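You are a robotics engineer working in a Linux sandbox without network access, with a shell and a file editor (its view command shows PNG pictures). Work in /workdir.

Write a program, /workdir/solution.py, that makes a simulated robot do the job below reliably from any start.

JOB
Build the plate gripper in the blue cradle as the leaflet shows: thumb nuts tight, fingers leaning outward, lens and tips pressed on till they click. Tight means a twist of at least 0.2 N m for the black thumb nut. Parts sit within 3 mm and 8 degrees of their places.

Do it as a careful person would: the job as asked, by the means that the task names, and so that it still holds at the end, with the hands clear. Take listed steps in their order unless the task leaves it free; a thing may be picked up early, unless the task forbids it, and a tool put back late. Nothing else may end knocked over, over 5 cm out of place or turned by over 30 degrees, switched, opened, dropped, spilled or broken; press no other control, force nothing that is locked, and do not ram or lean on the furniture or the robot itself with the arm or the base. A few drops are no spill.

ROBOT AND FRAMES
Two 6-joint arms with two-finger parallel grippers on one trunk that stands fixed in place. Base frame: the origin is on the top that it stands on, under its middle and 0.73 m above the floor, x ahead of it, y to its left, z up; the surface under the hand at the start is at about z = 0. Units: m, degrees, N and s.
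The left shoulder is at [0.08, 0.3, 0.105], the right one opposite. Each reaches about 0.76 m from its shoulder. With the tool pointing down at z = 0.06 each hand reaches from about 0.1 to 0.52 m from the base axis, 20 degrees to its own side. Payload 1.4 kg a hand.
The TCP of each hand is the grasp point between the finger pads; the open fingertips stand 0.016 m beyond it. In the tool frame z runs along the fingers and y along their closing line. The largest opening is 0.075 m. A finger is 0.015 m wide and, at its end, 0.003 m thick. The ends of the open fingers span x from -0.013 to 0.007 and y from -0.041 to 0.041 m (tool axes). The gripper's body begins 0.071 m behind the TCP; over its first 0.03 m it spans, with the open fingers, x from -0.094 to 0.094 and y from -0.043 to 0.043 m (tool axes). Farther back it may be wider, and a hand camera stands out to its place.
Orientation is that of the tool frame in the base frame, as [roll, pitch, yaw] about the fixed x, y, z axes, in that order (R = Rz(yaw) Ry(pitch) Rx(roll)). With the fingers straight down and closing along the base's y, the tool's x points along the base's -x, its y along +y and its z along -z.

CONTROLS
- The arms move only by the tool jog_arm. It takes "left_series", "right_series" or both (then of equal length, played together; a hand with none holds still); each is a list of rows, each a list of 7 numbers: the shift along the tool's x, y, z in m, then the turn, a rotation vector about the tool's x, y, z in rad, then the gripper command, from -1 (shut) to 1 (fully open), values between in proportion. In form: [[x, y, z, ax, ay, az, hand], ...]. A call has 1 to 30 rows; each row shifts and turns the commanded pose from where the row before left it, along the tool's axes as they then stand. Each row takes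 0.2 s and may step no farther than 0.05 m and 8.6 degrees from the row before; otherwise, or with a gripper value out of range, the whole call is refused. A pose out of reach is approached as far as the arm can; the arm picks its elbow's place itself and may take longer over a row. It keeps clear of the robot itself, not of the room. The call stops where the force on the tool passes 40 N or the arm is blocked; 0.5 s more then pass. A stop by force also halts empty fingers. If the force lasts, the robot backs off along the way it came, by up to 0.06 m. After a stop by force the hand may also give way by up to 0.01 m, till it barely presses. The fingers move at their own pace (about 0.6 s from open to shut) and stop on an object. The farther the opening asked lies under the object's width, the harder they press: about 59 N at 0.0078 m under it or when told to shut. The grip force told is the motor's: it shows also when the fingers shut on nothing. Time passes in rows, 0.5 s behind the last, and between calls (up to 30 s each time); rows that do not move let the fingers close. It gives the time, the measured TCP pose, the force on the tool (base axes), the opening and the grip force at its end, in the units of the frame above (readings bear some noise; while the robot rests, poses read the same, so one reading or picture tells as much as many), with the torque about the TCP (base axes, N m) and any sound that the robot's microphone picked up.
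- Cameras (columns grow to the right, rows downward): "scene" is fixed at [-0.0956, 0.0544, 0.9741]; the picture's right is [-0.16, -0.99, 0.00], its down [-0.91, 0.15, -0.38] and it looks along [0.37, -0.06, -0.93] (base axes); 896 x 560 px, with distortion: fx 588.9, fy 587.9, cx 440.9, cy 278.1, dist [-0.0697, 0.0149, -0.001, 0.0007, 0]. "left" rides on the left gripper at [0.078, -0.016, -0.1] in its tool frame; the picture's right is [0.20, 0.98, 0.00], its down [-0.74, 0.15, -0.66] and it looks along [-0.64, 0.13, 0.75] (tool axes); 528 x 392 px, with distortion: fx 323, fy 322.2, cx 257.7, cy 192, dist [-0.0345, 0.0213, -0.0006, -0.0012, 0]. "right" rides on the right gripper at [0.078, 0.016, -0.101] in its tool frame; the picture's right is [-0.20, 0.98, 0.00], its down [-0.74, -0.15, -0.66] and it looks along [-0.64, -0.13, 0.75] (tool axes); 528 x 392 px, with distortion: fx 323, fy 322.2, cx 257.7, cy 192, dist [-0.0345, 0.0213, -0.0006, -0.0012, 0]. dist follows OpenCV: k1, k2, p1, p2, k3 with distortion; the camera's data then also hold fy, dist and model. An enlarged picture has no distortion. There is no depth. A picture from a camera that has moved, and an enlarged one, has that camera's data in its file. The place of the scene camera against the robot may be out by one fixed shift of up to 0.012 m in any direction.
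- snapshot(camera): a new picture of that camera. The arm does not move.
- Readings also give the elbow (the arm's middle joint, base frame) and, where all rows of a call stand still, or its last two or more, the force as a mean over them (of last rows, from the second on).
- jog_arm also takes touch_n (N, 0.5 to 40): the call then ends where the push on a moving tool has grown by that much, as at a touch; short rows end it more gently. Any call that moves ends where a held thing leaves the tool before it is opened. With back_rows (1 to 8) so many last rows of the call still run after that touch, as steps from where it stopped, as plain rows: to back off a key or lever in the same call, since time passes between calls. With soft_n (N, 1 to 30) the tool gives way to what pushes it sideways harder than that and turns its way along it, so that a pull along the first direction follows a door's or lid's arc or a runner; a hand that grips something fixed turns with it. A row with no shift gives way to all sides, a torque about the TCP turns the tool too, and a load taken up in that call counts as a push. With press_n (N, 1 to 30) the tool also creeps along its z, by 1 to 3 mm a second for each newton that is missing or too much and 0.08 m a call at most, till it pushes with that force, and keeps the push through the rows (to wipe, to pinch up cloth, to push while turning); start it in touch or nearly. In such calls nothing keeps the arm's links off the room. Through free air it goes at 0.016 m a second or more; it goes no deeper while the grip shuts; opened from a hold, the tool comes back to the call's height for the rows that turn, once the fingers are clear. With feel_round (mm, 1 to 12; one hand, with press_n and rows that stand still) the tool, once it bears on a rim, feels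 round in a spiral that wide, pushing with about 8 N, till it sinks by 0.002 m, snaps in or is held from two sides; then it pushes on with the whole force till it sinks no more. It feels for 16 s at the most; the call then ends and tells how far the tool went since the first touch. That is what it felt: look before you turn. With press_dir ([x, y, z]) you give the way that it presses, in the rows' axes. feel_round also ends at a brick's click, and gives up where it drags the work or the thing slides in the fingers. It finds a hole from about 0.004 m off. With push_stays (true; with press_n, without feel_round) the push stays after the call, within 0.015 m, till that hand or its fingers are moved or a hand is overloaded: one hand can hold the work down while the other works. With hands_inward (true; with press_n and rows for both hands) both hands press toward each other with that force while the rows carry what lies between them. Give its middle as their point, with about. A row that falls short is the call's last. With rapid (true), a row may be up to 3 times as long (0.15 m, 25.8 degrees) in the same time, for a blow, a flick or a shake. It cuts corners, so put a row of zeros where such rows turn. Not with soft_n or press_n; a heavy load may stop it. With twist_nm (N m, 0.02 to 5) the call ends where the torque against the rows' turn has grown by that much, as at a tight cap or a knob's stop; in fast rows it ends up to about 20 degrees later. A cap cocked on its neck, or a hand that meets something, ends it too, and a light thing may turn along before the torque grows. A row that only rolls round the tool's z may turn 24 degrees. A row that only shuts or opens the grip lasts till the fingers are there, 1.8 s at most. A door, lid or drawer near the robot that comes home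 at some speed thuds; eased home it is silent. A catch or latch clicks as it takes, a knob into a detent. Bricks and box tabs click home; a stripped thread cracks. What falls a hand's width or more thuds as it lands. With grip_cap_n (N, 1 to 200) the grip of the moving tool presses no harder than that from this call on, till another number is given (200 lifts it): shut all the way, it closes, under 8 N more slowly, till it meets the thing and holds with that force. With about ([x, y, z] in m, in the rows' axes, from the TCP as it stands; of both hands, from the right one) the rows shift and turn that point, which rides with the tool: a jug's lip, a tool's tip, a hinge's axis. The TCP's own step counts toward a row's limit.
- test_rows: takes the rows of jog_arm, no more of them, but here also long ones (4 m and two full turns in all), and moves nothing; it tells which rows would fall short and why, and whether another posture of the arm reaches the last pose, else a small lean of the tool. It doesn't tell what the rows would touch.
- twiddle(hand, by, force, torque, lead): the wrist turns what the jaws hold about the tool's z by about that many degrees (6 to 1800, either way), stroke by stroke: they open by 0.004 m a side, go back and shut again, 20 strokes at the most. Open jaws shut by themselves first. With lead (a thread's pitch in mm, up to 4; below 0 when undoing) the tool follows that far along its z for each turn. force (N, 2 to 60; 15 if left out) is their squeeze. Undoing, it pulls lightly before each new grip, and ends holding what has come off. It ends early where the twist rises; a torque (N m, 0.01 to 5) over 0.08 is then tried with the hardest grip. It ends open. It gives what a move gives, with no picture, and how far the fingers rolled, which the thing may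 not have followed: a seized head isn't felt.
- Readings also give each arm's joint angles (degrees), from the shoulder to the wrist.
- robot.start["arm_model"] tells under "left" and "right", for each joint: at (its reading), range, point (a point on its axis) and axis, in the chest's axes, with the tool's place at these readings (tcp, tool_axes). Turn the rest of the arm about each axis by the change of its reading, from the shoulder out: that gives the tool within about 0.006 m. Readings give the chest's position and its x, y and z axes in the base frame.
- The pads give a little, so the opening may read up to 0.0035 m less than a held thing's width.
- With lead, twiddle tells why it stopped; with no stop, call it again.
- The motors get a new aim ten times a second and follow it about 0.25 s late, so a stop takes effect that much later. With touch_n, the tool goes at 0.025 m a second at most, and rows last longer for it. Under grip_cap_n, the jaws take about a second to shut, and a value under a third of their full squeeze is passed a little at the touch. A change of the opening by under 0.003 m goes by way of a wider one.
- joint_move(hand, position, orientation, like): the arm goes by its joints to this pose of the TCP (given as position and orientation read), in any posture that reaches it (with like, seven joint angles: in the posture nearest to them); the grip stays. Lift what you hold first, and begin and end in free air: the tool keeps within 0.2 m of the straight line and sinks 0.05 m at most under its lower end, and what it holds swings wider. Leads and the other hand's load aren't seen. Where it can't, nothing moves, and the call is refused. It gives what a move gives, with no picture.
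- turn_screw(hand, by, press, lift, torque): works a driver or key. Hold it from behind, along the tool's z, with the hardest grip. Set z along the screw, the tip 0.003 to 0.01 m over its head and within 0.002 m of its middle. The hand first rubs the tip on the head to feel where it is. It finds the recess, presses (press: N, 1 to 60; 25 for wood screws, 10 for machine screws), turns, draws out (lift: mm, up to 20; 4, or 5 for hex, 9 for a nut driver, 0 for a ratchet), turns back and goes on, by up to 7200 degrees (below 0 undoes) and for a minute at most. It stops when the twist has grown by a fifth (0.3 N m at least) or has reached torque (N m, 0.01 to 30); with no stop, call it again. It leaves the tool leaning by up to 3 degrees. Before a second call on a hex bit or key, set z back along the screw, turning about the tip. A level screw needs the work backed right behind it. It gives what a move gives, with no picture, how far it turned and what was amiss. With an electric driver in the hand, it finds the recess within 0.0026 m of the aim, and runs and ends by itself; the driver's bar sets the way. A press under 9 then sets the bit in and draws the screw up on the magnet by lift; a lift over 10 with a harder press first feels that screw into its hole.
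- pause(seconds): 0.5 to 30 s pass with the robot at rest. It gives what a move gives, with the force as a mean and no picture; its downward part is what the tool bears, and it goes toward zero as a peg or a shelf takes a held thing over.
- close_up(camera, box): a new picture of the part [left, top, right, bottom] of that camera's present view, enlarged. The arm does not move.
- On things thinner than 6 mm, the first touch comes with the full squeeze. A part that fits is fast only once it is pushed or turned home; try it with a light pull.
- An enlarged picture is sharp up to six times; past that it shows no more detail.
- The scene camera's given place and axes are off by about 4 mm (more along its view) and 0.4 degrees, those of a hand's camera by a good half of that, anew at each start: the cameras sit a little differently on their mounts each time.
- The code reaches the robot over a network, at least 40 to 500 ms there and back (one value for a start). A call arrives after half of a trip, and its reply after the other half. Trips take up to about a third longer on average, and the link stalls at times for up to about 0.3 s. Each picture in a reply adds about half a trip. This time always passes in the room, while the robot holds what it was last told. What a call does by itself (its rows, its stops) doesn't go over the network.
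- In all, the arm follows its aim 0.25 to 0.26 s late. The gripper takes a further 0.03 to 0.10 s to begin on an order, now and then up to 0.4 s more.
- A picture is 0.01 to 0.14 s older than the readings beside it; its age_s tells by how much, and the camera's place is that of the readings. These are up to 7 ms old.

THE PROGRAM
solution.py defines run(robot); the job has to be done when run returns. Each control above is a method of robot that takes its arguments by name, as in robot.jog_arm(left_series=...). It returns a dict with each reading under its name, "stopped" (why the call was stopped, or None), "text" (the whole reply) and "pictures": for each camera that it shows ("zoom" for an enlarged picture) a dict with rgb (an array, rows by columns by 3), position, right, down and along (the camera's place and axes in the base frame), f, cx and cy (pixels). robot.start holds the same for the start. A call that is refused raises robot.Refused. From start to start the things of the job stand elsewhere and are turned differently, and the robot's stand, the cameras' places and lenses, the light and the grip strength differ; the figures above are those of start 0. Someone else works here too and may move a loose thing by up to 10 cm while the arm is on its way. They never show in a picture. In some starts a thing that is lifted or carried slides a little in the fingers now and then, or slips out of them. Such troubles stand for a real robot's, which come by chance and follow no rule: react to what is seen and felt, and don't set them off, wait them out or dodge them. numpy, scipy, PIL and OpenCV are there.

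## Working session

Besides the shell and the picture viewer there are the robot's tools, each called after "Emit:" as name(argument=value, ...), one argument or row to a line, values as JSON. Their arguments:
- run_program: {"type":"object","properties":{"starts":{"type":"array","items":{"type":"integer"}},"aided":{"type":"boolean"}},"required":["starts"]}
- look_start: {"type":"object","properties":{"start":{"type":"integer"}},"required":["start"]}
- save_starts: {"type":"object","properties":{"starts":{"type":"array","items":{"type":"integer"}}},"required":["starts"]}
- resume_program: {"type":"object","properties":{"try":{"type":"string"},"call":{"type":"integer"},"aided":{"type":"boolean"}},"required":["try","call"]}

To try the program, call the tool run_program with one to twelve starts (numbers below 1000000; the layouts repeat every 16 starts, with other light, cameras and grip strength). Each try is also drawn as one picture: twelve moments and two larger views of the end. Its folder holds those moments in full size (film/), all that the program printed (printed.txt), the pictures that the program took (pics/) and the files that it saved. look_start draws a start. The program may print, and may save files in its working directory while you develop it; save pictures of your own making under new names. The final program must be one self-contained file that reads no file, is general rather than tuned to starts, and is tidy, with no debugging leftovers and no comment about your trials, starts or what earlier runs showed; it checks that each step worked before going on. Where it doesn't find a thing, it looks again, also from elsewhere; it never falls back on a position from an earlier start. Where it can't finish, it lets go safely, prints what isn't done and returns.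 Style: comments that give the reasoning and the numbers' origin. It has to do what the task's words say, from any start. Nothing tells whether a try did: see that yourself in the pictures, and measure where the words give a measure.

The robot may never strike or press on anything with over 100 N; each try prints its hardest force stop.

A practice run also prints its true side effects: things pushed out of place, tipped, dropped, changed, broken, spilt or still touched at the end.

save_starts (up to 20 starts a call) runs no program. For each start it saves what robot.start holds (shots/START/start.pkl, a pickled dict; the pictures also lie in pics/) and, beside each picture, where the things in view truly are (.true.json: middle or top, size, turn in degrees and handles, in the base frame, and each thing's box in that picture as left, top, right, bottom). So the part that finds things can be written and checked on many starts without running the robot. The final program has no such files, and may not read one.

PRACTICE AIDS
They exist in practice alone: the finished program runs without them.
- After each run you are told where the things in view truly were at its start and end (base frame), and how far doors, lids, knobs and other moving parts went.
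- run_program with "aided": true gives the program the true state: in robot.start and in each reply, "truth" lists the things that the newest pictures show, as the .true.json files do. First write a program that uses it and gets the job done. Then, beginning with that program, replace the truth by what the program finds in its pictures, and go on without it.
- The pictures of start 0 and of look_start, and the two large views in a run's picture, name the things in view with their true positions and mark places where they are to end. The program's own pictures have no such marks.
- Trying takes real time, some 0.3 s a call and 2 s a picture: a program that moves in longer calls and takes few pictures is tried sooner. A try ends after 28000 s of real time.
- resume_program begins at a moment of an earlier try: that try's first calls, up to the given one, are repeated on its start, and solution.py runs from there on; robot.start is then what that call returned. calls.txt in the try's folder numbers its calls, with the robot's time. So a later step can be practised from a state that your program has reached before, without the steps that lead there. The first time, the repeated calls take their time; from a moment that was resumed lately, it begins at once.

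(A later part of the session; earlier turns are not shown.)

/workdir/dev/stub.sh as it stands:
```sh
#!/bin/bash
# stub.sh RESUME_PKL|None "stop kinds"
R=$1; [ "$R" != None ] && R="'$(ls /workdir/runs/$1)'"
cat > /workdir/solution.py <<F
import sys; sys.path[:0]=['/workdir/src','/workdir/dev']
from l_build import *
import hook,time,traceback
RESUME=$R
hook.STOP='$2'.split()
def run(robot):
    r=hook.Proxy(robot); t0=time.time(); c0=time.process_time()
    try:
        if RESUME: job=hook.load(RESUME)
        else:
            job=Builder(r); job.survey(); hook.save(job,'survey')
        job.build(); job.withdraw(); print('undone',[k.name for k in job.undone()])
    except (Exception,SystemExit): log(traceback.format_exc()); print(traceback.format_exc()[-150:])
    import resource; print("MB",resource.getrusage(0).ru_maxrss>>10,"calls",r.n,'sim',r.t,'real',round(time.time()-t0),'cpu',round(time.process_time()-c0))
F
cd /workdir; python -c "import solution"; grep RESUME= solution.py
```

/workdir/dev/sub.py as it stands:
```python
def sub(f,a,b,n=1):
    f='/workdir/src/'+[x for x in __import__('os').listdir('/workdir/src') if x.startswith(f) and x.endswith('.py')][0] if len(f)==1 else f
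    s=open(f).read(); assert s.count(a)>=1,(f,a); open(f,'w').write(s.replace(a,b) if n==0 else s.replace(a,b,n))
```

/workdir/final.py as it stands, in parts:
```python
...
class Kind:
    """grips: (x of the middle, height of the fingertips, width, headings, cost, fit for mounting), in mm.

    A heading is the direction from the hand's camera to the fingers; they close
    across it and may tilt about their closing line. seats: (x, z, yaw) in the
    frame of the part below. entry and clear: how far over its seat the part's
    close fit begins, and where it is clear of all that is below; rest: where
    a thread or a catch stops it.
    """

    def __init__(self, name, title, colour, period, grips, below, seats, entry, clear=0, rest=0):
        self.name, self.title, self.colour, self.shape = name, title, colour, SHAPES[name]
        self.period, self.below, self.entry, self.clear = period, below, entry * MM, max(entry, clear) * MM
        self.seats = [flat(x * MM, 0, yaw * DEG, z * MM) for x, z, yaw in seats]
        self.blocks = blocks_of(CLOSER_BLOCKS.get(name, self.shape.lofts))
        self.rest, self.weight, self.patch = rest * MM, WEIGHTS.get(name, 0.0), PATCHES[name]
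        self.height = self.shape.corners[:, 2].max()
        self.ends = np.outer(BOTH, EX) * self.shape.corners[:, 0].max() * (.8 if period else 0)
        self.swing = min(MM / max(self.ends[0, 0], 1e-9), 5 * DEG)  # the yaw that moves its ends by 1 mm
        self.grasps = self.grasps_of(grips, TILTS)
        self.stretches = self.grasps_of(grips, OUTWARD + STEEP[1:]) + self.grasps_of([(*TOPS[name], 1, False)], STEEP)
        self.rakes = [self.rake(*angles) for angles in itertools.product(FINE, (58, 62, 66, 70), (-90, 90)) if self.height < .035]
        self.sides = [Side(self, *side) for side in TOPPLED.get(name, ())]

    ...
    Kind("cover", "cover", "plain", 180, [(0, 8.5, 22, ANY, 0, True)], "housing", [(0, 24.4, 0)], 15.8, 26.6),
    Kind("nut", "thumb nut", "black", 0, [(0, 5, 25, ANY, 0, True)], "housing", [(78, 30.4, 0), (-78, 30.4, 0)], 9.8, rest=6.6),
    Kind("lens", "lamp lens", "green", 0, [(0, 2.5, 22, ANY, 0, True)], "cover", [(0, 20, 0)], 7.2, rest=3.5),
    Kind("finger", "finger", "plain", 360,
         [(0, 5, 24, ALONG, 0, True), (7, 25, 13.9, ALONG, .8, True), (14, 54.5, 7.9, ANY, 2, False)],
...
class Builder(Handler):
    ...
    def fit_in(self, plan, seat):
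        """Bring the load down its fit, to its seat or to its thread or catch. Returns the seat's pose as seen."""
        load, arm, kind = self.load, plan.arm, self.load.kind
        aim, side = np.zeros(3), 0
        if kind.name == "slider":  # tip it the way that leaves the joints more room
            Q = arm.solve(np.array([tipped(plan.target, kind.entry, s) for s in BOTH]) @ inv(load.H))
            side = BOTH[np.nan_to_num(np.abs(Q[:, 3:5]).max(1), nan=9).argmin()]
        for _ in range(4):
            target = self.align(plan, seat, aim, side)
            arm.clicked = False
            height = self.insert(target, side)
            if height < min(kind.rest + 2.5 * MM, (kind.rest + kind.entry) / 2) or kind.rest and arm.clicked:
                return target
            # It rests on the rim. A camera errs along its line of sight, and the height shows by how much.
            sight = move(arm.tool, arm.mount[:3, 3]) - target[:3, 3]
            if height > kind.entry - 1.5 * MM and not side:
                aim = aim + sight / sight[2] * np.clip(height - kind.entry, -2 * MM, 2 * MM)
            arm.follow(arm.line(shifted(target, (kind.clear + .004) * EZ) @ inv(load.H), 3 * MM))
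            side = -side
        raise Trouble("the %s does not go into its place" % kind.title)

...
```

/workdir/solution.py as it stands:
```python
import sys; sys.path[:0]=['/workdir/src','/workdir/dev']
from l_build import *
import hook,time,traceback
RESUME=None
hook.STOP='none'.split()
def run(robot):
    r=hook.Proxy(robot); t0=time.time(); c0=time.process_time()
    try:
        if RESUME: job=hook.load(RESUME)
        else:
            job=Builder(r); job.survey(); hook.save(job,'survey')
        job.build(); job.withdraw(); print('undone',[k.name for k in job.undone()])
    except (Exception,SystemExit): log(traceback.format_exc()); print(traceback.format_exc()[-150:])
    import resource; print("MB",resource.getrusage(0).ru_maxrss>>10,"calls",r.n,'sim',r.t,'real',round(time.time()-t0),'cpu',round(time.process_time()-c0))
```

```bash
cd /workdir/dev; python - <<'E'
from sub import sub
sub('g','''close fit begins, and where it is clear of all that is below; rest: where
    a thread or a catch stops it.
''','''close fit begins, and where it is clear of all that is below; rest: where
    a thread or a catch stops it; sunk: lower than that it is surely in its fit.
''')
sub('g','below, seats, entry, clear=0, rest=0):','below, seats, entry, clear=0, rest=0, sunk=0):')
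sub('g','''        self.height = self.shape''','''        self.sunk = (sunk or min(rest + 2.5, (rest + entry) / 2)) * MM
        self.height = self.shape''')
sub('g','''    Kind("nut", "thumb nut", "black", 0, [(0, 5, 25, ANY, 0, True)], "housing", [(78, 30.4, 0), (-78, 30.4, 0)], 9.8, rest=6.6),
''','''    Kind("nut", "thumb nut", "black", 0, [(0, 5, 25, ANY, 0, True)], "housing", [(78, 30.4, 0), (-78, 30.4, 0)],
         9.8, rest=6, sunk=6.9),  # off its middle it sinks by 2 mm on the two chamfers, and would fall when let go
''')
sub('l','if height < min(kind.rest + 2.5 * MM, (kind.rest + kind.entry) / 2) or kind.rest and arm.clicked:','if height < kind.sunk or kind.rest and arm.clicked:')
E
./stub.sh 045_start42/s365_tight.pkl "lens"; cat ../runs/045_start42/calls.txt | sed -n 363,368p
```

```text
RESUME='/workdir/runs/045_start42/s365_tight.pkl'
363 862.6 s jog_arm
364 862.9 s close_up
365 863.2 s close_up
366 873.6 s jog_arm
367 874.6 s jog_arm
368 874.8 s close_up
```

Emit:
resume_program(
  try="045_start42",
  call=365,
)

```text
start 42: the program ran to its end; ended at 1213 s after 153 calls; force stops 0; side effects: grip lens is still touched; picture: runs/046_start42/film.png
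truly, at the start (base frame, m): drive motor middle [0.205, 0.15, 0.025], turned -24.0 degrees; gripper housing middle [0.236, 0.046, 0.02], turned -168.0 degrees; crank disc middle [0.462, 0.105, 0.008], turned 98.0 degrees; gripper cover middle [0.231, -0.336, 0.014], turned -6.0 degrees; jaw slider middle [0.433, -0.052, 0.017], turned 16.0 degrees; gripper finger middle [0.241, -0.247, 0.032], turned 170.0 degrees; jaw slider middle [0.159, -0.071, 0.017], turned -173.0 degrees; gripper finger middle [0.438, -0.299, 0.032], turned -156.0 degrees; lamp lens middle [0.496, -0.241, 0.009], turned 166.0 degrees; black thumb nut middle [0.392, 0.12, 0.008], turned -107.0 degrees; finger tip middle [0.501, -0.291, 0.009], turned -171.0 degrees; black thumb nut middle [0.43, -0.147, 0.008], turned 62.0 degrees; finger tip middle [0.362, -0.288, 0.009], turned 85.0 degrees; leaflet middle [0.634, -0.12, 0.133], turned -90.0 degrees
truly, at the end (base frame, m): drive motor middle [0.295, -0.12, 0.033], turned -90.0 degrees; gripper housing middle [0.295, -0.12, 0.062], turned -90.0 degrees; crank disc middle [0.295, -0.12, 0.058], turned 90.0 degrees; gripper cover middle [0.295, -0.12, 0.08], turned 89.0 degrees; jaw slider middle [0.294, -0.143, 0.076], turned -90.0 degrees; gripper finger middle [0.241, -0.247, 0.032], turned 170.0 degrees; jaw slider middle [0.295, -0.096, 0.076], turned 89.0 degrees; gripper finger middle [0.438, -0.299, 0.032], turned -156.0 degrees; lamp lens middle [0.295, -0.12, 0.107], turned 144.0 degrees; black thumb nut middle [0.295, -0.198, 0.081], turned -152.0 degrees; finger tip middle [0.501, -0.291, 0.009], turned -171.0 degrees; black thumb nut middle [0.295, -0.042, 0.081], turned 48.0 degrees; finger tip middle [0.362, -0.288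, 0.009], turned 85.0 degrees; leaflet middle [0.634, -0.12, 0.133], turned -90.0 degrees
ld.py", line 185, in fit_in
    if kind.name in hook.STOP: raise SystemExit  # build: skip
                               ^^^^^^^^^^^^^^^^
SystemExit

MB 147 calls 518 sim 1212.8 real 554 cpu 24
```

```bash
cd /workdir; grep -v "trim\|twist\|locate\|gripped" runs/046_start42/log.txt | cut -c1-150 | head -60
```

```text
365 0 plan nut right (24, 0, 5, 25, 0) True 1.20 39.00 32.00
376 884 at grasp [ 0.3   0.96 -0.09 -0.1  -0.5  -0.09] [-1.  -1.1 -0.7]
378 885 in hand [ 2.05  1.9  -1.    0.72 -0.39  0.  ] 0.56
382 893 load [ 0.01  0.   -0.04 -0.02  0.21 -0.07] 0.60 0.56
382 893   assembly [-1.14 -1.44 -1.29 -0.3   0.23 -0.83] 0.52
382 893   below [-0.32 -0.02 -0.03  0.04  0.95  0.1 ] 0.71
382 893   off [ 0.07  1.15  5.45 -0.04  1.11  0.12]
385 898 load [ 0.01  0.   -0.01  0.04  0.   -0.09] 0.59 0.56
385 898   assembly [-1.45 -1.45 -1.18 -0.24  0.22 -0.85] 0.59
385 898   below [ 0.07  0.03  0.02 -0.11  0.22  0.42] 0.58
385 898   off [-0.09 -0.04 -0.07 -0.34  0.92  0.45]
386 901   dipped [-0.09 -0.05  7.26 -0.57  1.52  0.4 ] [-0.5 -0.7  1.2] False
387 905   pressed [ 0.76  1.02  2.37  0.68 -0.87  0.53] [1.5 1.1 3.3] False
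388 906   pushed [ 0.59  0.43  7.18  0.65 -0.73  0.44] [-0.27 -0.31  1.7 ] False
389 911   pressed [ 4.25  2.21 -0.25  0.33 -0.03  0.46] [ 3.2  1.8 -1.1] False
390 912   pushed [3.62 2.86 4.2  0.29 0.11 0.48] [ 1.2 -1.1  0.1] False
391 916   stroke 107.16 77.42 0.03 24.10
393 920 turning right (8, 0, 5, 25, 0)
399 937   stroke 114.88 77.11 0.03 23.70
407 958   stroke 196.66 76.56 0.05 24.10
415 979   stroke 196.72 76.01 0.04 23.80
422 998   stroke 196.84 75.47 0.03 23.60
429 1018   stroke 196.95 74.92 0.07 23.90
436 1036   stroke 197.01 74.37 0.06 24.30
443 1056   stroke 196.11 73.83 0.02 24.00
453 1080   stroke 197.14 73.28 0.08 24.10
461 1101   stroke 197.04 72.73 0.04 23.90
470 1123   stroke 197.24 72.40 0.07 23.80
478 1144 NEWKEYS {'stopped in row 29 (right hand)': 'the torque grew by the amount asked; the commanded pose is now the measured one'}
478 1144 STOPPED stopped in row 29 (right hand): the torque grew by the amount asked; the commanded pose is now the measured on
483 1150   stroke 197.12 72.40 0.46 24.00
488 1155   inspect assembly [-0.55  0.96  0.66 -0.07  0.95 -0.22] 0.46
488 1155   inspect [ 0.04 -0.05 -0.12  0.28  0.01 -0.41] 0.51 [ 0.34 -0.79 -0.94  0.02 -1.07  0.76] 0.54
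488 1155 plan lens right (8, 0, 2.5, 22, 0) True 0.21 36.00 29.00
492 1169 plan lens right (8, 0, 2.5, 22, 0) True 0.18 36.00 29.00
497 1181 at grasp [ 0.39  0.37 -0.17  0.02  0.1   0.23] [-1.1 -0.2 -0.5]
499 1182 in hand [-0.2   0.2  -0.53 -0.14  0.14  0.21] 0.58
502 1189 load [ 0.01  0.01 -0.12 -0.57  0.51 -0.07] 0.59 0.58
502 1189   assembly [-1.19  0.14  0.13 -0.4   0.3  -0.48] 0.48
502 1189   below [ 0.04 -0.41  0.    0.29 -0.09 -0.25] 0.55
502 1189   off [ 1.53  0.04 -0.52 -1.62  2.09 -0.2 ]
505 1194 load [ 0.01  0.01 -0.13 -0.5   0.4   0.03] 0.66 0.58
505 1194   assembly [-1.29  0.16 -0.15 -0.41  0.31 -0.51] 0.49
505 1194   below [ 0.05 -0.41  0.01  0.43  0.02 -0.04] 0.58
505 1194   off [ 0.42  0.39 -0.46 -1.26  1.86 -0.07]
514 1207 load [ 0.01 -0.   -0.03 -0.23  0.29  0.03] 0.67 0.58
514 1207   assembly [-0.8  -0.06 -0.19 -0.39  0.32 -0.49] 0.51
514 1207   below [ 0.06 -0.43  0.03  0.41 -0.07 -0.06] 0.57
514 1207   off [ 0.1   0.51 -3.5  -1.45  1.97 -0.38]
518 1213 load [ 0.01  0.   -0.08 -0.22  0.29 -0.04] 0.68 0.58
518 1213   assembly [-0.8   0.08 -0.08 -0.36  0.31 -0.48] 0.49
518 1213   below [ 0.04 -0.42  0.04  0.42 -0.02 -0.02] 0.57
518 1213   off [ 0.07  0.23 -0.86 -1.05  1.46  0.18]
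518 1213 Traceback (most recent call last):
  File "solution.py", line 12, in run
    job.build(); job.withdraw(); print('undone',[k.name for k in job.undone()])
    ~~~~~~~~~^^
  File "/workdir/src/l_build.py", line 355, in build
    self.mount(kind, self.seats(kind)[0])
    ~~~~~~~~~~^^^^^^^^^^^^^^^^^^^^^^^^^^^
```

```bash
cd /workdir/dev; python - <<'E'
from sub import sub
sub('g','''WEIGHTS = {''','''MOST_TILT = {"nut": 16}  # for mounting: along a flatter line of sight the camera errs by more than its 2 mm of lead-in
WEIGHTS = {''')
sub('g','''cost + ((tilt - 6) / 22) ** 2, family, fits))''','''cost + ((tilt - 6) / 22) ** 2, family,
                                    fits and tilt <= MOST_TILT.get(self.name, tilt)))''')
E
cat p0.py; ls ../runs/04[15]*/s*survey.pkl ../runs/032*/s*survey.pkl | wc -l
```

```text
from lay import *
from j_plan import *
def room(s,seed=0):
    rng=np.random.default_rng(seed*100+s)
    r=R(); r.start=pickle.load(open(f'/workdir/shots/{s}/start.pkl','rb')); job=Planner(r)
    for a in job.arms:
        a.errors[0]=rng.normal(size=6)*np.array([.5,.7,.5,0,.7,1])*DEG; a.errors[0,3]=rng.choice([-1,1])*rng.uniform(2,6)*DEG
        a.errors[4,:3]=forward(a.told_base,a.home)[:3,3]-forward(a.told_base,a.home+a.errors[0])[:3,3]
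        put(a,stance(a,35))
    job.cradle=cradles()[s]; lf=[t for t in truth(s) if t['name']=='leaflet'][0]
    job.leaflet=flat(*lf['centre'][:2],(lf['yaw']+90)*DEG)@pose(p=[-.0965,0,0])
    n=job.leaflet[:2,0]; job.outline=np.array([[*n,-n@job.leaflet[:2,3]-.2],[-1,0,-.3]])
    job.parts=[Part(KINDS[n],T) for n,T in tposes(s)]
    for i,n in enumerate(n for n in NEEDED if job.missing(n)>0): job.parts.append(Part(KINDS[n],flat(.2,.38-.76*i,1.)))
    return job
def put(a,q):
    T=forward(a.told_base,a.as_read(q)); a.command=a.as_read(q)
    a.read=a.as_read(q); a.reply=dict(a.reply); a.reply[a.hand+'_position']=T[:3,3]; a.reply[a.hand+'_orientation']=Rotation.from_matrix(T[:3,:3]).as_euler('xyz',degrees=True)
if __name__=='__main__':
  for s in map(int,sys.argv[2:]):
    job=room(s,int(sys.argv[1])); out=[]; t0=time.time()
    for kind in KINDS.values():
        belows=[None] if kind.below=='cradle' else [p for p in job.parts if p.kind.name==kind.below]
        for b in belows:
            for seat in kind.seats:
                S=(job.cradle if b is None else b.T)@seat
                part=min((p for p in job.parts if p.kind is kind and not p.seat),key=lambda p:np.linalg.norm(p.T[:3,3]-S[:3,3])); txt=kind.name[:3]
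                for k in range(3):
                    try: plan,direct=job.plan(part,S)
                    except Trouble: txt+=':FAIL'; break
                    txt+=':%s%d/%d(%.1f)'%(plan.arm.hand[0],plan.grasp.family[-3 if plan.grasp.width else 1],plan.grasp.tilt,plan.cost); part.T=plan.target
                    if direct: break
                part.T=S; part.seat=(b,0); out.append(txt)
    print(s,'%.0fs'%(time.time()-t0),' '.join(out))
32
```

```bash
cd /workdir/dev; (python p0.py 1 0 1 2 3 4 5 6 7 8 9 10 11 12 13 14 15 > /tmp/p1.txt 2>&1 &  python p0.py 2 0 1 2 3 4 5 6 7 8 9 10 11 12 13 14 15 > /tmp/p2.txt 2>&1; wait); for f in /tmp/p1.txt /tmp/p2.txt; do awk '{s=$1" "$2; for(i=3;i<=NF;i++) if($i ~ /^nut/ || $i ~ /FAIL/ || $i ~ /\/(24|32|40|48)\(/) s=s" "$i; print s}' $f; done
```

```text
0 28s hou:l8/24(1.2) nut:r5/8(0.1) nut:r5/8(0.0)
1 43s nut:l5/8(0.0) nut:l5/16(0.5)
2 44s nut:l5/8(0.0) nut:l5/16(0.8)
3 29s sli:r9/48(4.9):r9/8(0.4) cov:r8/32(2.4) nut:r5/16(0.6) nut:r5/-12(1.2) tip:r2/24(1.4)
4 27s nut:l5/8(0.0) nut:l5/16(0.7)
5 20s mot:l19/24(1.5) dis:l1/32(2.9) nut:r5/8(0.0) nut:r5/8(0.3)
6 20s nut:l5/8(0.0) nut:r5/16(0.5) fin:r5/40(3.3) tip:r2/24(1.0)
7 14s nut:l5/8(0.0) nut:l5/16(1.0)
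8 13s sli:r9/40(3.9):r9/8(0.3) nut:r5/8(0.0) nut:r5/8(0.2) tip:r2/24(1.8) tip:r2/24(1.2)
9 12s nut:l5/8(0.0) nut:l5/16(0.5)
10 38s nut:r5/8(0.1) nut:l5/8(0.0):r5/8(0.1)
11 16s nut:l5/8(0.0) nut:l5/8(0.1) fin:l5/24(1.4) fin:r5/24(1.2)
12 22s nut:l5/8(0.0) nut:r5/8(0.2)
13 26s nut:r5/8(0.0) nut:l5/8(0.0):r5/8(0.1) len:r2/32(2.2) fin:r5/40(3.9):r5/8(0.3) tip:r2/24(1.6) tip:r-90/70(3.0):r2/40(3.8)
14 22s sli:r9/40(3.5) nut:r5/8(0.0) nut:l5/8(0.1):r5/8(0.0)
15 38s nut:l5/8(0.0) nut:r5/8(0.0)
0 30s nut:r5/8(0.1) nut:r5/8(0.0)
1 38s nut:l5/8(0.0) nut:l5/16(0.5)
2 38s nut:l5/8(0.0) nut:l5/16(0.9) fin:r5/24(0.8):r5/0(0.4)
3 30s sli:r9/40(4.0) cov:r8/24(1.8) nut:r5/0(0.4) nut:r5/8(0.1) fin:r54/48(8.1):r5/8(0.2)
4 27s nut:l5/8(0.0) nut:l5/16(0.6)
5 18s mot:l19/24(1.8) dis:l1/32(3.7) nut:r5/8(0.0) nut:r5/16(0.5)
6 19s nut:l5/8(0.0) nut:r5/8(0.2) fin:r5/40(3.0)
7 22s nut:l5/8(0.0) nut:l5/16(0.6)
8 20s sli:r9/32(2.3):r9/8(0.1) nut:r5/8(0.0) nut:r5/8(0.1) tip:r2/24(1.1)
9 14s nut:l5/8(0.0) nut:l5/16(0.5)
10 37s dis:l1/24(1.6) nut:r5/8(0.1) nut:l5/8(0.0):r5/8(0.0)
11 16s nut:l5/8(0.0) nut:l5/8(0.0) fin:r5/24(1.2)
12 21s nut:l5/8(0.0) nut:r5/8(0.2)
13 29s nut:r5/8(0.0) nut:l5/8(0.0):r5/8(0.1) len:r2/24(1.6) fin:r25/32(3.6):r5/8(0.2) tip:r2/24(1.1) tip:r90/70(0.8):r2/32(3.3)
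14 17s sli:r9/32(2.6) nut:r5/8(0.0) nut:r5/-12(1.6)
15 39s nut:l5/8(0.0) nut:r5/8(0.0)
```

```bash
cd /workdir; cat dev/build.py; cat src/a_kin.py src/b_shape.py src/f_table.py
```

```text
import glob,re,subprocess
HEAD=open('/workdir/src/head.txt').read()
parts=[]
for f in sorted(glob.glob('/workdir/src/[a-z]_*.py')):
    parts.append(''.join(l for l in open(f) if '# build: skip' not in l).strip('\n'))
s=HEAD+'\n'+'\n\n\n'.join(parts)+'\n'
s=re.sub(r'\n{4,}','\n\n\n',s)
open('/workdir/final.py','w').write(s)
print(len(s.splitlines()),'lines; longest',max(map(len,s.splitlines())))
assert not re.search(r'\b(hook|log\(|show\(|six\()',s.replace('np.log(','')),re.findall(r'.*\b(?:hook|log\(|show\(|six\().*',s.replace('np.log(',''))
subprocess.run('cd /workdir; python -c "import final"; python -m pyflakes final.py 2>&1 | head',shell=True)
import contextlib
import functools
import itertools
import os

os.environ.setdefault("OPENBLAS_NUM_THREADS", "1")  # all matrices here are small

import cv2
import numpy as np
from scipy.spatial import ConvexHull
from scipy.spatial.transform import Rotation

MM = 1e-3
DEG = np.pi / 180
EX, EY, EZ = np.eye(3)
import hook  # build: skip
from hook import log, show, six  # build: skip


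# ----------------------------------------------------------------------------
# Rigid motions (4 x 4 matrices; most helpers take whole stacks of them)
# ----------------------------------------------------------------------------

def unit(v):
    return v / np.maximum(np.linalg.norm(v, axis=-1, keepdims=True), 1e-12)


def rot(vector):
    return cv2.Rodrigues(np.asarray(vector, float))[0]


def rotvec(R):
    return Rotation.from_matrix(R).as_rotvec()


def spin(axis, angle):
    """Rotation matrices about coordinate axis 0, 1 or 2."""
    R = np.zeros(np.shape(angle) + (3, 3))
    i, j = (axis + 1) % 3, (axis + 2) % 3
    R[..., axis, axis] = 1
    R[..., i, i] = R[..., j, j] = np.cos(angle)
    R[..., j, i] = np.sin(angle)
    R[..., i, j] = -R[..., j, i]
    return R


def pose(R=np.eye(3), p=(0, 0, 0)):
    T = np.zeros(np.broadcast_shapes(np.shape(R)[:-2], np.shape(p)[:-1]) + (4, 4))
    T[..., :3, :3], T[..., :3, 3], T[..., 3, 3] = R, p, 1
    return T


def flat(x, y, yaw, z=0.0):
    return pose(spin(2, yaw), np.stack(np.broadcast_arrays(x, y, z), -1))


def inv(T):
    R = np.swapaxes(T[..., :3, :3], -1, -2)
    return pose(R, -(R @ T[..., :3, 3:])[..., 0])


def move(T, X):
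    return X @ np.swapaxes(T[..., :3, :3], -1, -2) + (T[..., None, :3, 3] if T.ndim > 2 else T[:3, 3])


def shifted(T, d):
    return pose(p=d) @ T


def nudge(T, origin, x):
    """T shifted by x[:3] and turned by x[3:] about origin."""
    R = rot(x[3:])
    return pose(R, origin - R @ origin + x[:3]) @ T


def gap(A, B):
    """Shift and turn that lead from pose A to pose B, in the axes they are given in."""
    return np.r_[B[:3, 3] - A[:3, 3], rotvec(B[:3, :3] @ A[:3, :3].T)]


def blend(A, B, t):
    return nudge(A, A[:3, 3], gap(A, B) * t)


def yaw_of(T):
    return np.arctan2(T[..., 1, 0], T[..., 0, 0])


def level(T, z=0.0):
    return flat(T[0, 3], T[1, 3], yaw_of(T), z)


def wrap(angle):
    return (angle + np.pi) % (2 * np.pi) - np.pi


# ----------------------------------------------------------------------------
# Kinematics. The lengths are those of robot.start["arm_model"]. The joints are
# yaw, three pitches, wrist swing and roll; the TCP lies 44 mm off the roll axis.
# ----------------------------------------------------------------------------

SHOULDER = np.array([0.02, 0.0, 0.105])
UPPER_ARM = np.array([0.0, 0.0, 0.26403])
FOREARM = np.array([-0.060, 0.0, 0.245])
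WRIST = np.array([0.0, 0.0, 0.074])
TOOL = np.array([0.044, 0.0, 0.1663])
BASES = {"left": np.array([0.06, 0.3, 0.0]), "right": np.array([0.06, -0.3, 0.0])}
LIMITS = np.array([[-148, 148], [-88, 118], [2, 175], [-88, 88], [-88, 88], [-118, 118]]) * DEG


def chain(base, q):
    """Tool pose, and a point on and the direction of each joint's axis."""
    q = np.moveaxis(np.asarray(q, float), -1, 0)
    R1 = spin(2, q[0])
    R2, R3, R4 = (R1 @ spin(1, a) for a in np.cumsum(q[1:4], 0))
    R6 = R4 @ spin(0, q[4]) @ spin(2, q[5])
    p2 = base + R1 @ SHOULDER
    p3 = p2 + R2 @ UPPER_ARM
    p4 = p3 + R3 @ FOREARM
    p5 = p4 + R4 @ WRIST
    points = np.stack([base + 0 * p2, p2, p3, p4, p5, p5], -2)
    axes = np.stack([R1[..., 2], R1[..., 1], R1[..., 1], R1[..., 1], R4[..., 0], R6[..., 2]], -2)
    return pose(R6, p5 + R6 @ TOOL), points, axes


def forward(base, q):
    return chain(base, q)[0]


def jacobian(base, q, point):
    _, points, axes = chain(base, q)
    return np.vstack([np.cross(axes, point - points).T, axes.T])


def inverse(base, T):
    """Joint angles for tool poses, elbow up; NaN beyond the stretched arm."""
    R = T[..., :3, :3]
    w = T[..., :3, 3] - R @ TOOL - base
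    q1 = np.arctan2(w[..., 1], w[..., 0])
    R = spin(2, -q1) @ R
    pitch = np.arctan2(R[..., 0, 2], R[..., 2, 2]) % (2 * np.pi)
    q5 = -np.arcsin(np.clip(R[..., 1, 2], -1, 1))
    q6 = np.arctan2(R[..., 1, 0], R[..., 1, 1])
    r = np.hypot(w[..., 0], w[..., 1]) - SHOULDER[0] - WRIST[2] * np.sin(pitch)
    z = w[..., 2] - SHOULDER[2] - WRIST[2] * np.cos(pitch)
    a, b = UPPER_ARM[2], np.linalg.norm(FOREARM)
    c = (r * r + z * z - a * a - b * b) / (2 * a * b)
    bend = np.arccos(np.where(np.abs(c) <= 1, c, np.nan))
    q2 = np.arctan2(r, z) - np.arctan2(b * np.sin(bend), a + b * np.cos(bend))
    q3 = bend - np.arctan2(FOREARM[0], FOREARM[2])
    return np.stack([q1, q2, q3, pitch - q2 - q3, q5, q6], -1)


def read_pose(reply, hand):
    R = Rotation.from_euler("xyz", reply[hand + "_orientation"], degrees=True)
    return pose(R.as_matrix(), reply[hand + "_position"])


def camera_pose(picture):
    u, _, v = np.linalg.svd(np.array([picture[k] for k in ("right", "down", "along")]).T)
    return pose(u @ v, picture["position"])
from a_kin import *  # build: skip


# ----------------------------------------------------------------------------
# Shapes. A shape is a list of lofts: convex cross-sections stacked along z,
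# solid (+1) or cut away (-1), with edges rounded by some radius. All in mm.
# ----------------------------------------------------------------------------

def rect(x, y, sx, sy, z, r=0):
    arc = np.arange(5) * 22.5 if r else [0]
    return np.array([[x + a * (sx / 2 - r) + r * np.cos((90 * k + t) * DEG),
                      y + b * (sy / 2 - r) + r * np.sin((90 * k + t) * DEG), z]
                     for k, (a, b) in enumerate(((1, 1), (-1, 1), (-1, -1), (1, -1))) for t in arc])


def lathe(profile, x=0, y=0, sign=1, rho=0):
    """A round loft from (diameter, height) pairs."""
    n = 32 if max(d for d, _ in profile) > 10.7 else 16
    t = np.arange(n) * 2 * np.pi / n
    circle = np.c_[np.cos(t), np.sin(t), 0 * t] * (1 + (np.pi / n) ** 2 / 3) / 2  # same mean radius
    return [circle * d + [x, y, z] for d, z in profile], sign, rho


def box(x, sx, sy, z0, z1, r=0, chamfer=0, rho=0, y=0):
    top = [rect(x, y, sx - 2 * chamfer, sy - 2 * chamfer, z1, r)] if chamfer else []
    return [rect(x, y, sx, sy, z0, r), rect(x, y, sx, sy, z1 - chamfer, r)] + top, 1, rho


def peg(x, d, z0, z1, chamfer=0, rho=0, y=0):
    top = [(d - 2 * chamfer, z1)] if chamfer else []
    return lathe([(d, z0), (d, z1 - chamfer)] + top, x, y, 1, rho)


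def slot(x, sx, sy, z0, z1, chamfer=0):
    return box(x, sx, sy, z0, z1, 0, chamfer)[0][:2] + (
        [rect(x, 0, sx + 2 * chamfer, sy + 2 * chamfer, z1)] if chamfer else []), -1, 0


def bore(x, d, z0, z1, chamfer):
    return lathe([(d, z0), (d, z1 - chamfer), (d + 2 * chamfer, z1)], x, sign=-1)


class Shape:
    """Points along a shape's edges, and the planes that bound its convex pieces."""

    def __init__(self, lofts, spacing, counts=None):
        edges, planes, signs, self.first, self.solids, self.lofts = [], [], [], [], [], lofts
        for sections, sign, rho in lofts:
            S = np.array(sections) * MM
            after = np.roll(S, -1, 1)
            N = unit(np.cross(after[1:] - S[:-1], S[1:] - after[:-1]))
            up = np.tile(EZ, (S.shape[1], 1))
            radius = np.full(len(up), rho * MM)
            for i in range(len(S)):
                below = sign * (N[i - 1] if i else -up)
                edges.append(np.c_[S[i], after[i], below, sign * N[i] if i < len(N) else up, radius])
            for i, n in enumerate(N):
                edges.append(np.c_[S[i], S[i + 1], sign * np.roll(n, 1, 0), sign * n, radius])
                self.first.append(sum(map(len, planes)))
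                signs.append(sign)
                caps = [[0, 0, -1, -S[i, 0, 2]], [0, 0, 1, S[i + 1, 0, 2]]]
                planes.append(np.r_[np.c_[n, (n * S[i]).sum(1)], caps])
                if sign > 0:
                    self.solids.append(np.r_[S[i], S[i + 1]])
        self.planes, self.signs = np.concatenate(planes).astype(np.float32), np.array(signs, np.float32)
        E = np.concatenate(edges)
        length = np.linalg.norm(E[:, 3:6] - E[:, :3], axis=1) / (spacing * MM)
        self.counts = np.maximum(1, np.round(length)).astype(int) if counts is None else counts
        t = np.concatenate([(np.arange(c) + .5) / c for c in self.counts])
        self.share = np.repeat(length / self.counts, self.counts)
        E = np.repeat(E, self.counts, 0)
        self.P = E[:, :3] + t[:, None] * (E[:, 3:6] - E[:, :3])
        self.D, self.N1, self.N2, self.rho = unit(E[:, 3:6] - E[:, :3]), E[:, 6:9], E[:, 9:12], E[:, 12]
        self.cos = (self.N1 * self.N2).sum(1)
        self.crease = self.cos < .89  # facets of a round face meet at under 27 degrees
        self.corners = np.concatenate(self.solids)
        self.centre = (self.corners.min(0) + self.corners.max(0)) / 2
        self.radius = np.linalg.norm(self.corners - self.centre, axis=1).max()

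    def thickness(self, X, eye):
        """How much material lies between the points X and the eye."""
        n, d = self.planes[:, :3], self.planes[:, 3]
        a = X.astype(np.float32) @ n.T - d
        slope = a - (n @ eye.astype(np.float32) - d)
        slope[np.abs(slope) < 1e-9] = 1e-9
        t = a / slope
        enter = np.maximum.reduceat(np.where(slope > 0, t, 0), self.first, 1).clip(0, 1)
        leave = np.minimum.reduceat(np.where(slope > 0, 1, t), self.first, 1).clip(0, 1)
        return np.maximum(leave - enter, 0) @ self.signs * np.linalg.norm(X - eye, axis=1)

    def hides(self, X, eye):
        ray = unit(X - eye)
        i = np.flatnonzero(np.linalg.norm(np.cross(self.centre - eye, ray), axis=1) < self.radius)
        hidden = np.zeros(len(X), bool)
        if len(i):
            hidden[i] = self.thickness(X[i], eye) > .3 * MM
        return hidden

    def visible(self, eye):
        """The edge points seen from the eye, and which of them are on an outline."""
        front1, front2 = ((N * (eye - self.P)).sum(1) > 0 for N in (self.N1, self.N2))
        i = np.flatnonzero(np.where(self.crease, front1 | front2, front1 ^ front2))
        i = i[self.thickness(self.P[i] + unit(self.N1[i] + self.N2[i]) * .1 * MM, eye) < .15 * MM]
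        return i, (front1 ^ front2)[i]

    def points(self, eye, i):
        """Where those edge points show, given the rounding of the edges."""
        v, N1, N2 = unit(eye - self.P[i]), self.N1[i], self.N2[i]
        f1, f2 = (N1 * v).sum(1)[:, None], (N2 * v).sum(1)[:, None]
        n = np.where(f1 * f2 < 0, np.abs(f2) * N1 + np.abs(f1) * N2, N1 + N2)
        return self.P[i] + self.rho[i, None] * (unit(n) - (N1 + N2) / np.maximum(1 + self.cos[i, None], .3))
from e_arm import *  # build: skip


# ----------------------------------------------------------------------------
# Colours and the table. Colours are ratios of red to green and of green to
# blue, taken against the brown table, which cancels each camera's cast.
# ----------------------------------------------------------------------------

TABLE_TINT = np.array([.18, .22])
HUES = {"red": (-30, 22), "orange": (38, 67), "gold": (67, 100), "green": (125, 180), "blue": (-160, -110)}


def colours(view):
    """Masks of the view's pixels by colour; 'plain' is all that has no hue and is not bare table."""
    if "colours" not in view.cache:
        L = np.log(cv2.GaussianBlur(view.rgb, (0, 0), .9).astype(np.float32) + 10)
        tint, light = L[..., :2] - L[..., 1:], L.mean(2)
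        free = ~view.mask(view.hiders, 4)
        pixels = np.dstack(np.meshgrid(*map(np.arange, view.rgb.shape[1::-1])))
        near = np.linalg.norm(view.ground(pixels) - view.eye, axis=2) < .42
        brown = free & (np.linalg.norm(tint - TABLE_TINT, axis=2) < .17) & (tint.sum(2) > .15)
        sample = brown & near if (brown & near).sum() > 9000 else brown if brown.sum() > 9000 else free | True
        reddest = sample & (tint.sum(2) >= np.median(tint.sum(2)[sample]))  # the walls are paler
        a, b = np.moveaxis(tint - (np.median(tint[reddest], 0) if brown.sum() > 9000 else TABLE_TINT), 2, 0)
        light -= np.median(light[reddest])
        vivid, hue = np.hypot(a, b) > np.where(a + b < 0, .5, .3), np.arctan2(b, a) / DEG
        masks = {name: free & vivid & (hue > low) & (hue <= high) for name, (low, high) in HUES.items()}
        gx, gy = view.gradient(.7)
        edgy = (gx * gx + gy * gy).sum(2) > .06 ** 2
        masks["black"] = free & ~vivid & (light < -.65)
        masks["table"] = free & ~vivid & ~edgy & (a + b > -.15) & (light > -.65) & (light < .4)
        masks["pale"] = free & ~vivid & (a + b < -.15) & (light > -.1)
        masks["plain"] = free & ~masks["table"] & ~(cv2.dilate(vivid.astype(np.uint8), np.ones((7, 7))) > 0)
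        masks["free"] = free
        view.cache["colours"] = masks
        view.forget()
    return view.cache["colours"]


CELL = .005
GRID = np.dstack(np.meshgrid(np.arange(-.3, 1, CELL), np.arange(-.9, .8, CELL), [0.0], indexing="ij"))
BOARD_WIDTH, STAND_DEPTH, BOARD_LEAN = .42, .193, pose(spin(1, 30 * DEG))  # the leaflet is an A3 sheet on a stand
BOARD = Shape([box(.5, 1, 420, 4, 300)], 5)  # its white face
SCREEN = Shape([box(5, 16, 432, 0, 305)], 50)  # what it may hide, its place being known within 6 mm


def ground_map(views, colour):
    """How many of the views show that colour where each cell of the table's plane lies."""
    count = np.zeros(GRID.shape[:2], np.float32)
    for view in views:
        mask = colours(view)[colour].astype(np.uint8)
        if colour == "table":  # only the large piece in the foreground, not a like patch of wall behind an edge
            n, label, stats, _ = cv2.connectedComponentsWithStats(cv2.erode(mask, np.ones((3, 3))), connectivity=4)
            mask = (label > 0) & (stats[:, 4] > 150)[label]
        seen = cv2.remap(mask.astype(np.uint8), view.px(GRID).astype(np.float32), None, cv2.INTER_NEAREST)
        count += seen * (np.linalg.norm(GRID - view.eye, axis=2) < .85)
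    return count


def find_leaflet(views, table, pale):
    """Pose of the middle of the leaflet's lower edge (x leads into it), and how well it matched.

    Its stand leaves a gap of its own size in the bare table: pale at the front, with table before and beside it.
    """
    bare, paper = (table > pale / 2).astype(np.float32), (pale > table).astype(np.float32)
    x, y = np.meshgrid(*[np.arange(-54, 55) * CELL] * 2, indexing="ij")

    def mean(cells, area):
        return cv2.filter2D(cells, -1, (area / area.sum()).astype(np.float32), borderType=cv2.BORDER_CONSTANT)

    best = (-1, None)
    for yaw in np.arange(-80, 81, 2) * DEG:
        u, v = x * np.cos(yaw) + y * np.sin(yaw), np.abs(y * np.cos(yaw) - x * np.sin(yaw)) - BOARD_WIDTH / 2
        front, beside = (v < 0) & (u < 0) & (u > -.02), (v > 0) & (v < .03) & (u > 0) & (u < .06)
        score = (mean(bare, front) + mean(bare, beside) + mean(paper - bare, (v < 0) & (u > 0) & (u < .02))) / 3
        score -= mean(bare, (v < 0) & (u > 0) & (u < .12))
        i = np.unravel_index(score.argmax(), score.shape)
        best = max(best, (score[i], flat(*GRID[i][:2], yaw)), key=lambda b: b[0])
    T = fit(views, BOARD, best[1] @ BOARD_LEAN, loose(8, .5, .3, 2), (8, 5, 3, 2, 1.5))[0] @ inv(BOARD_LEAN)
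    return level(T), best[0]
```

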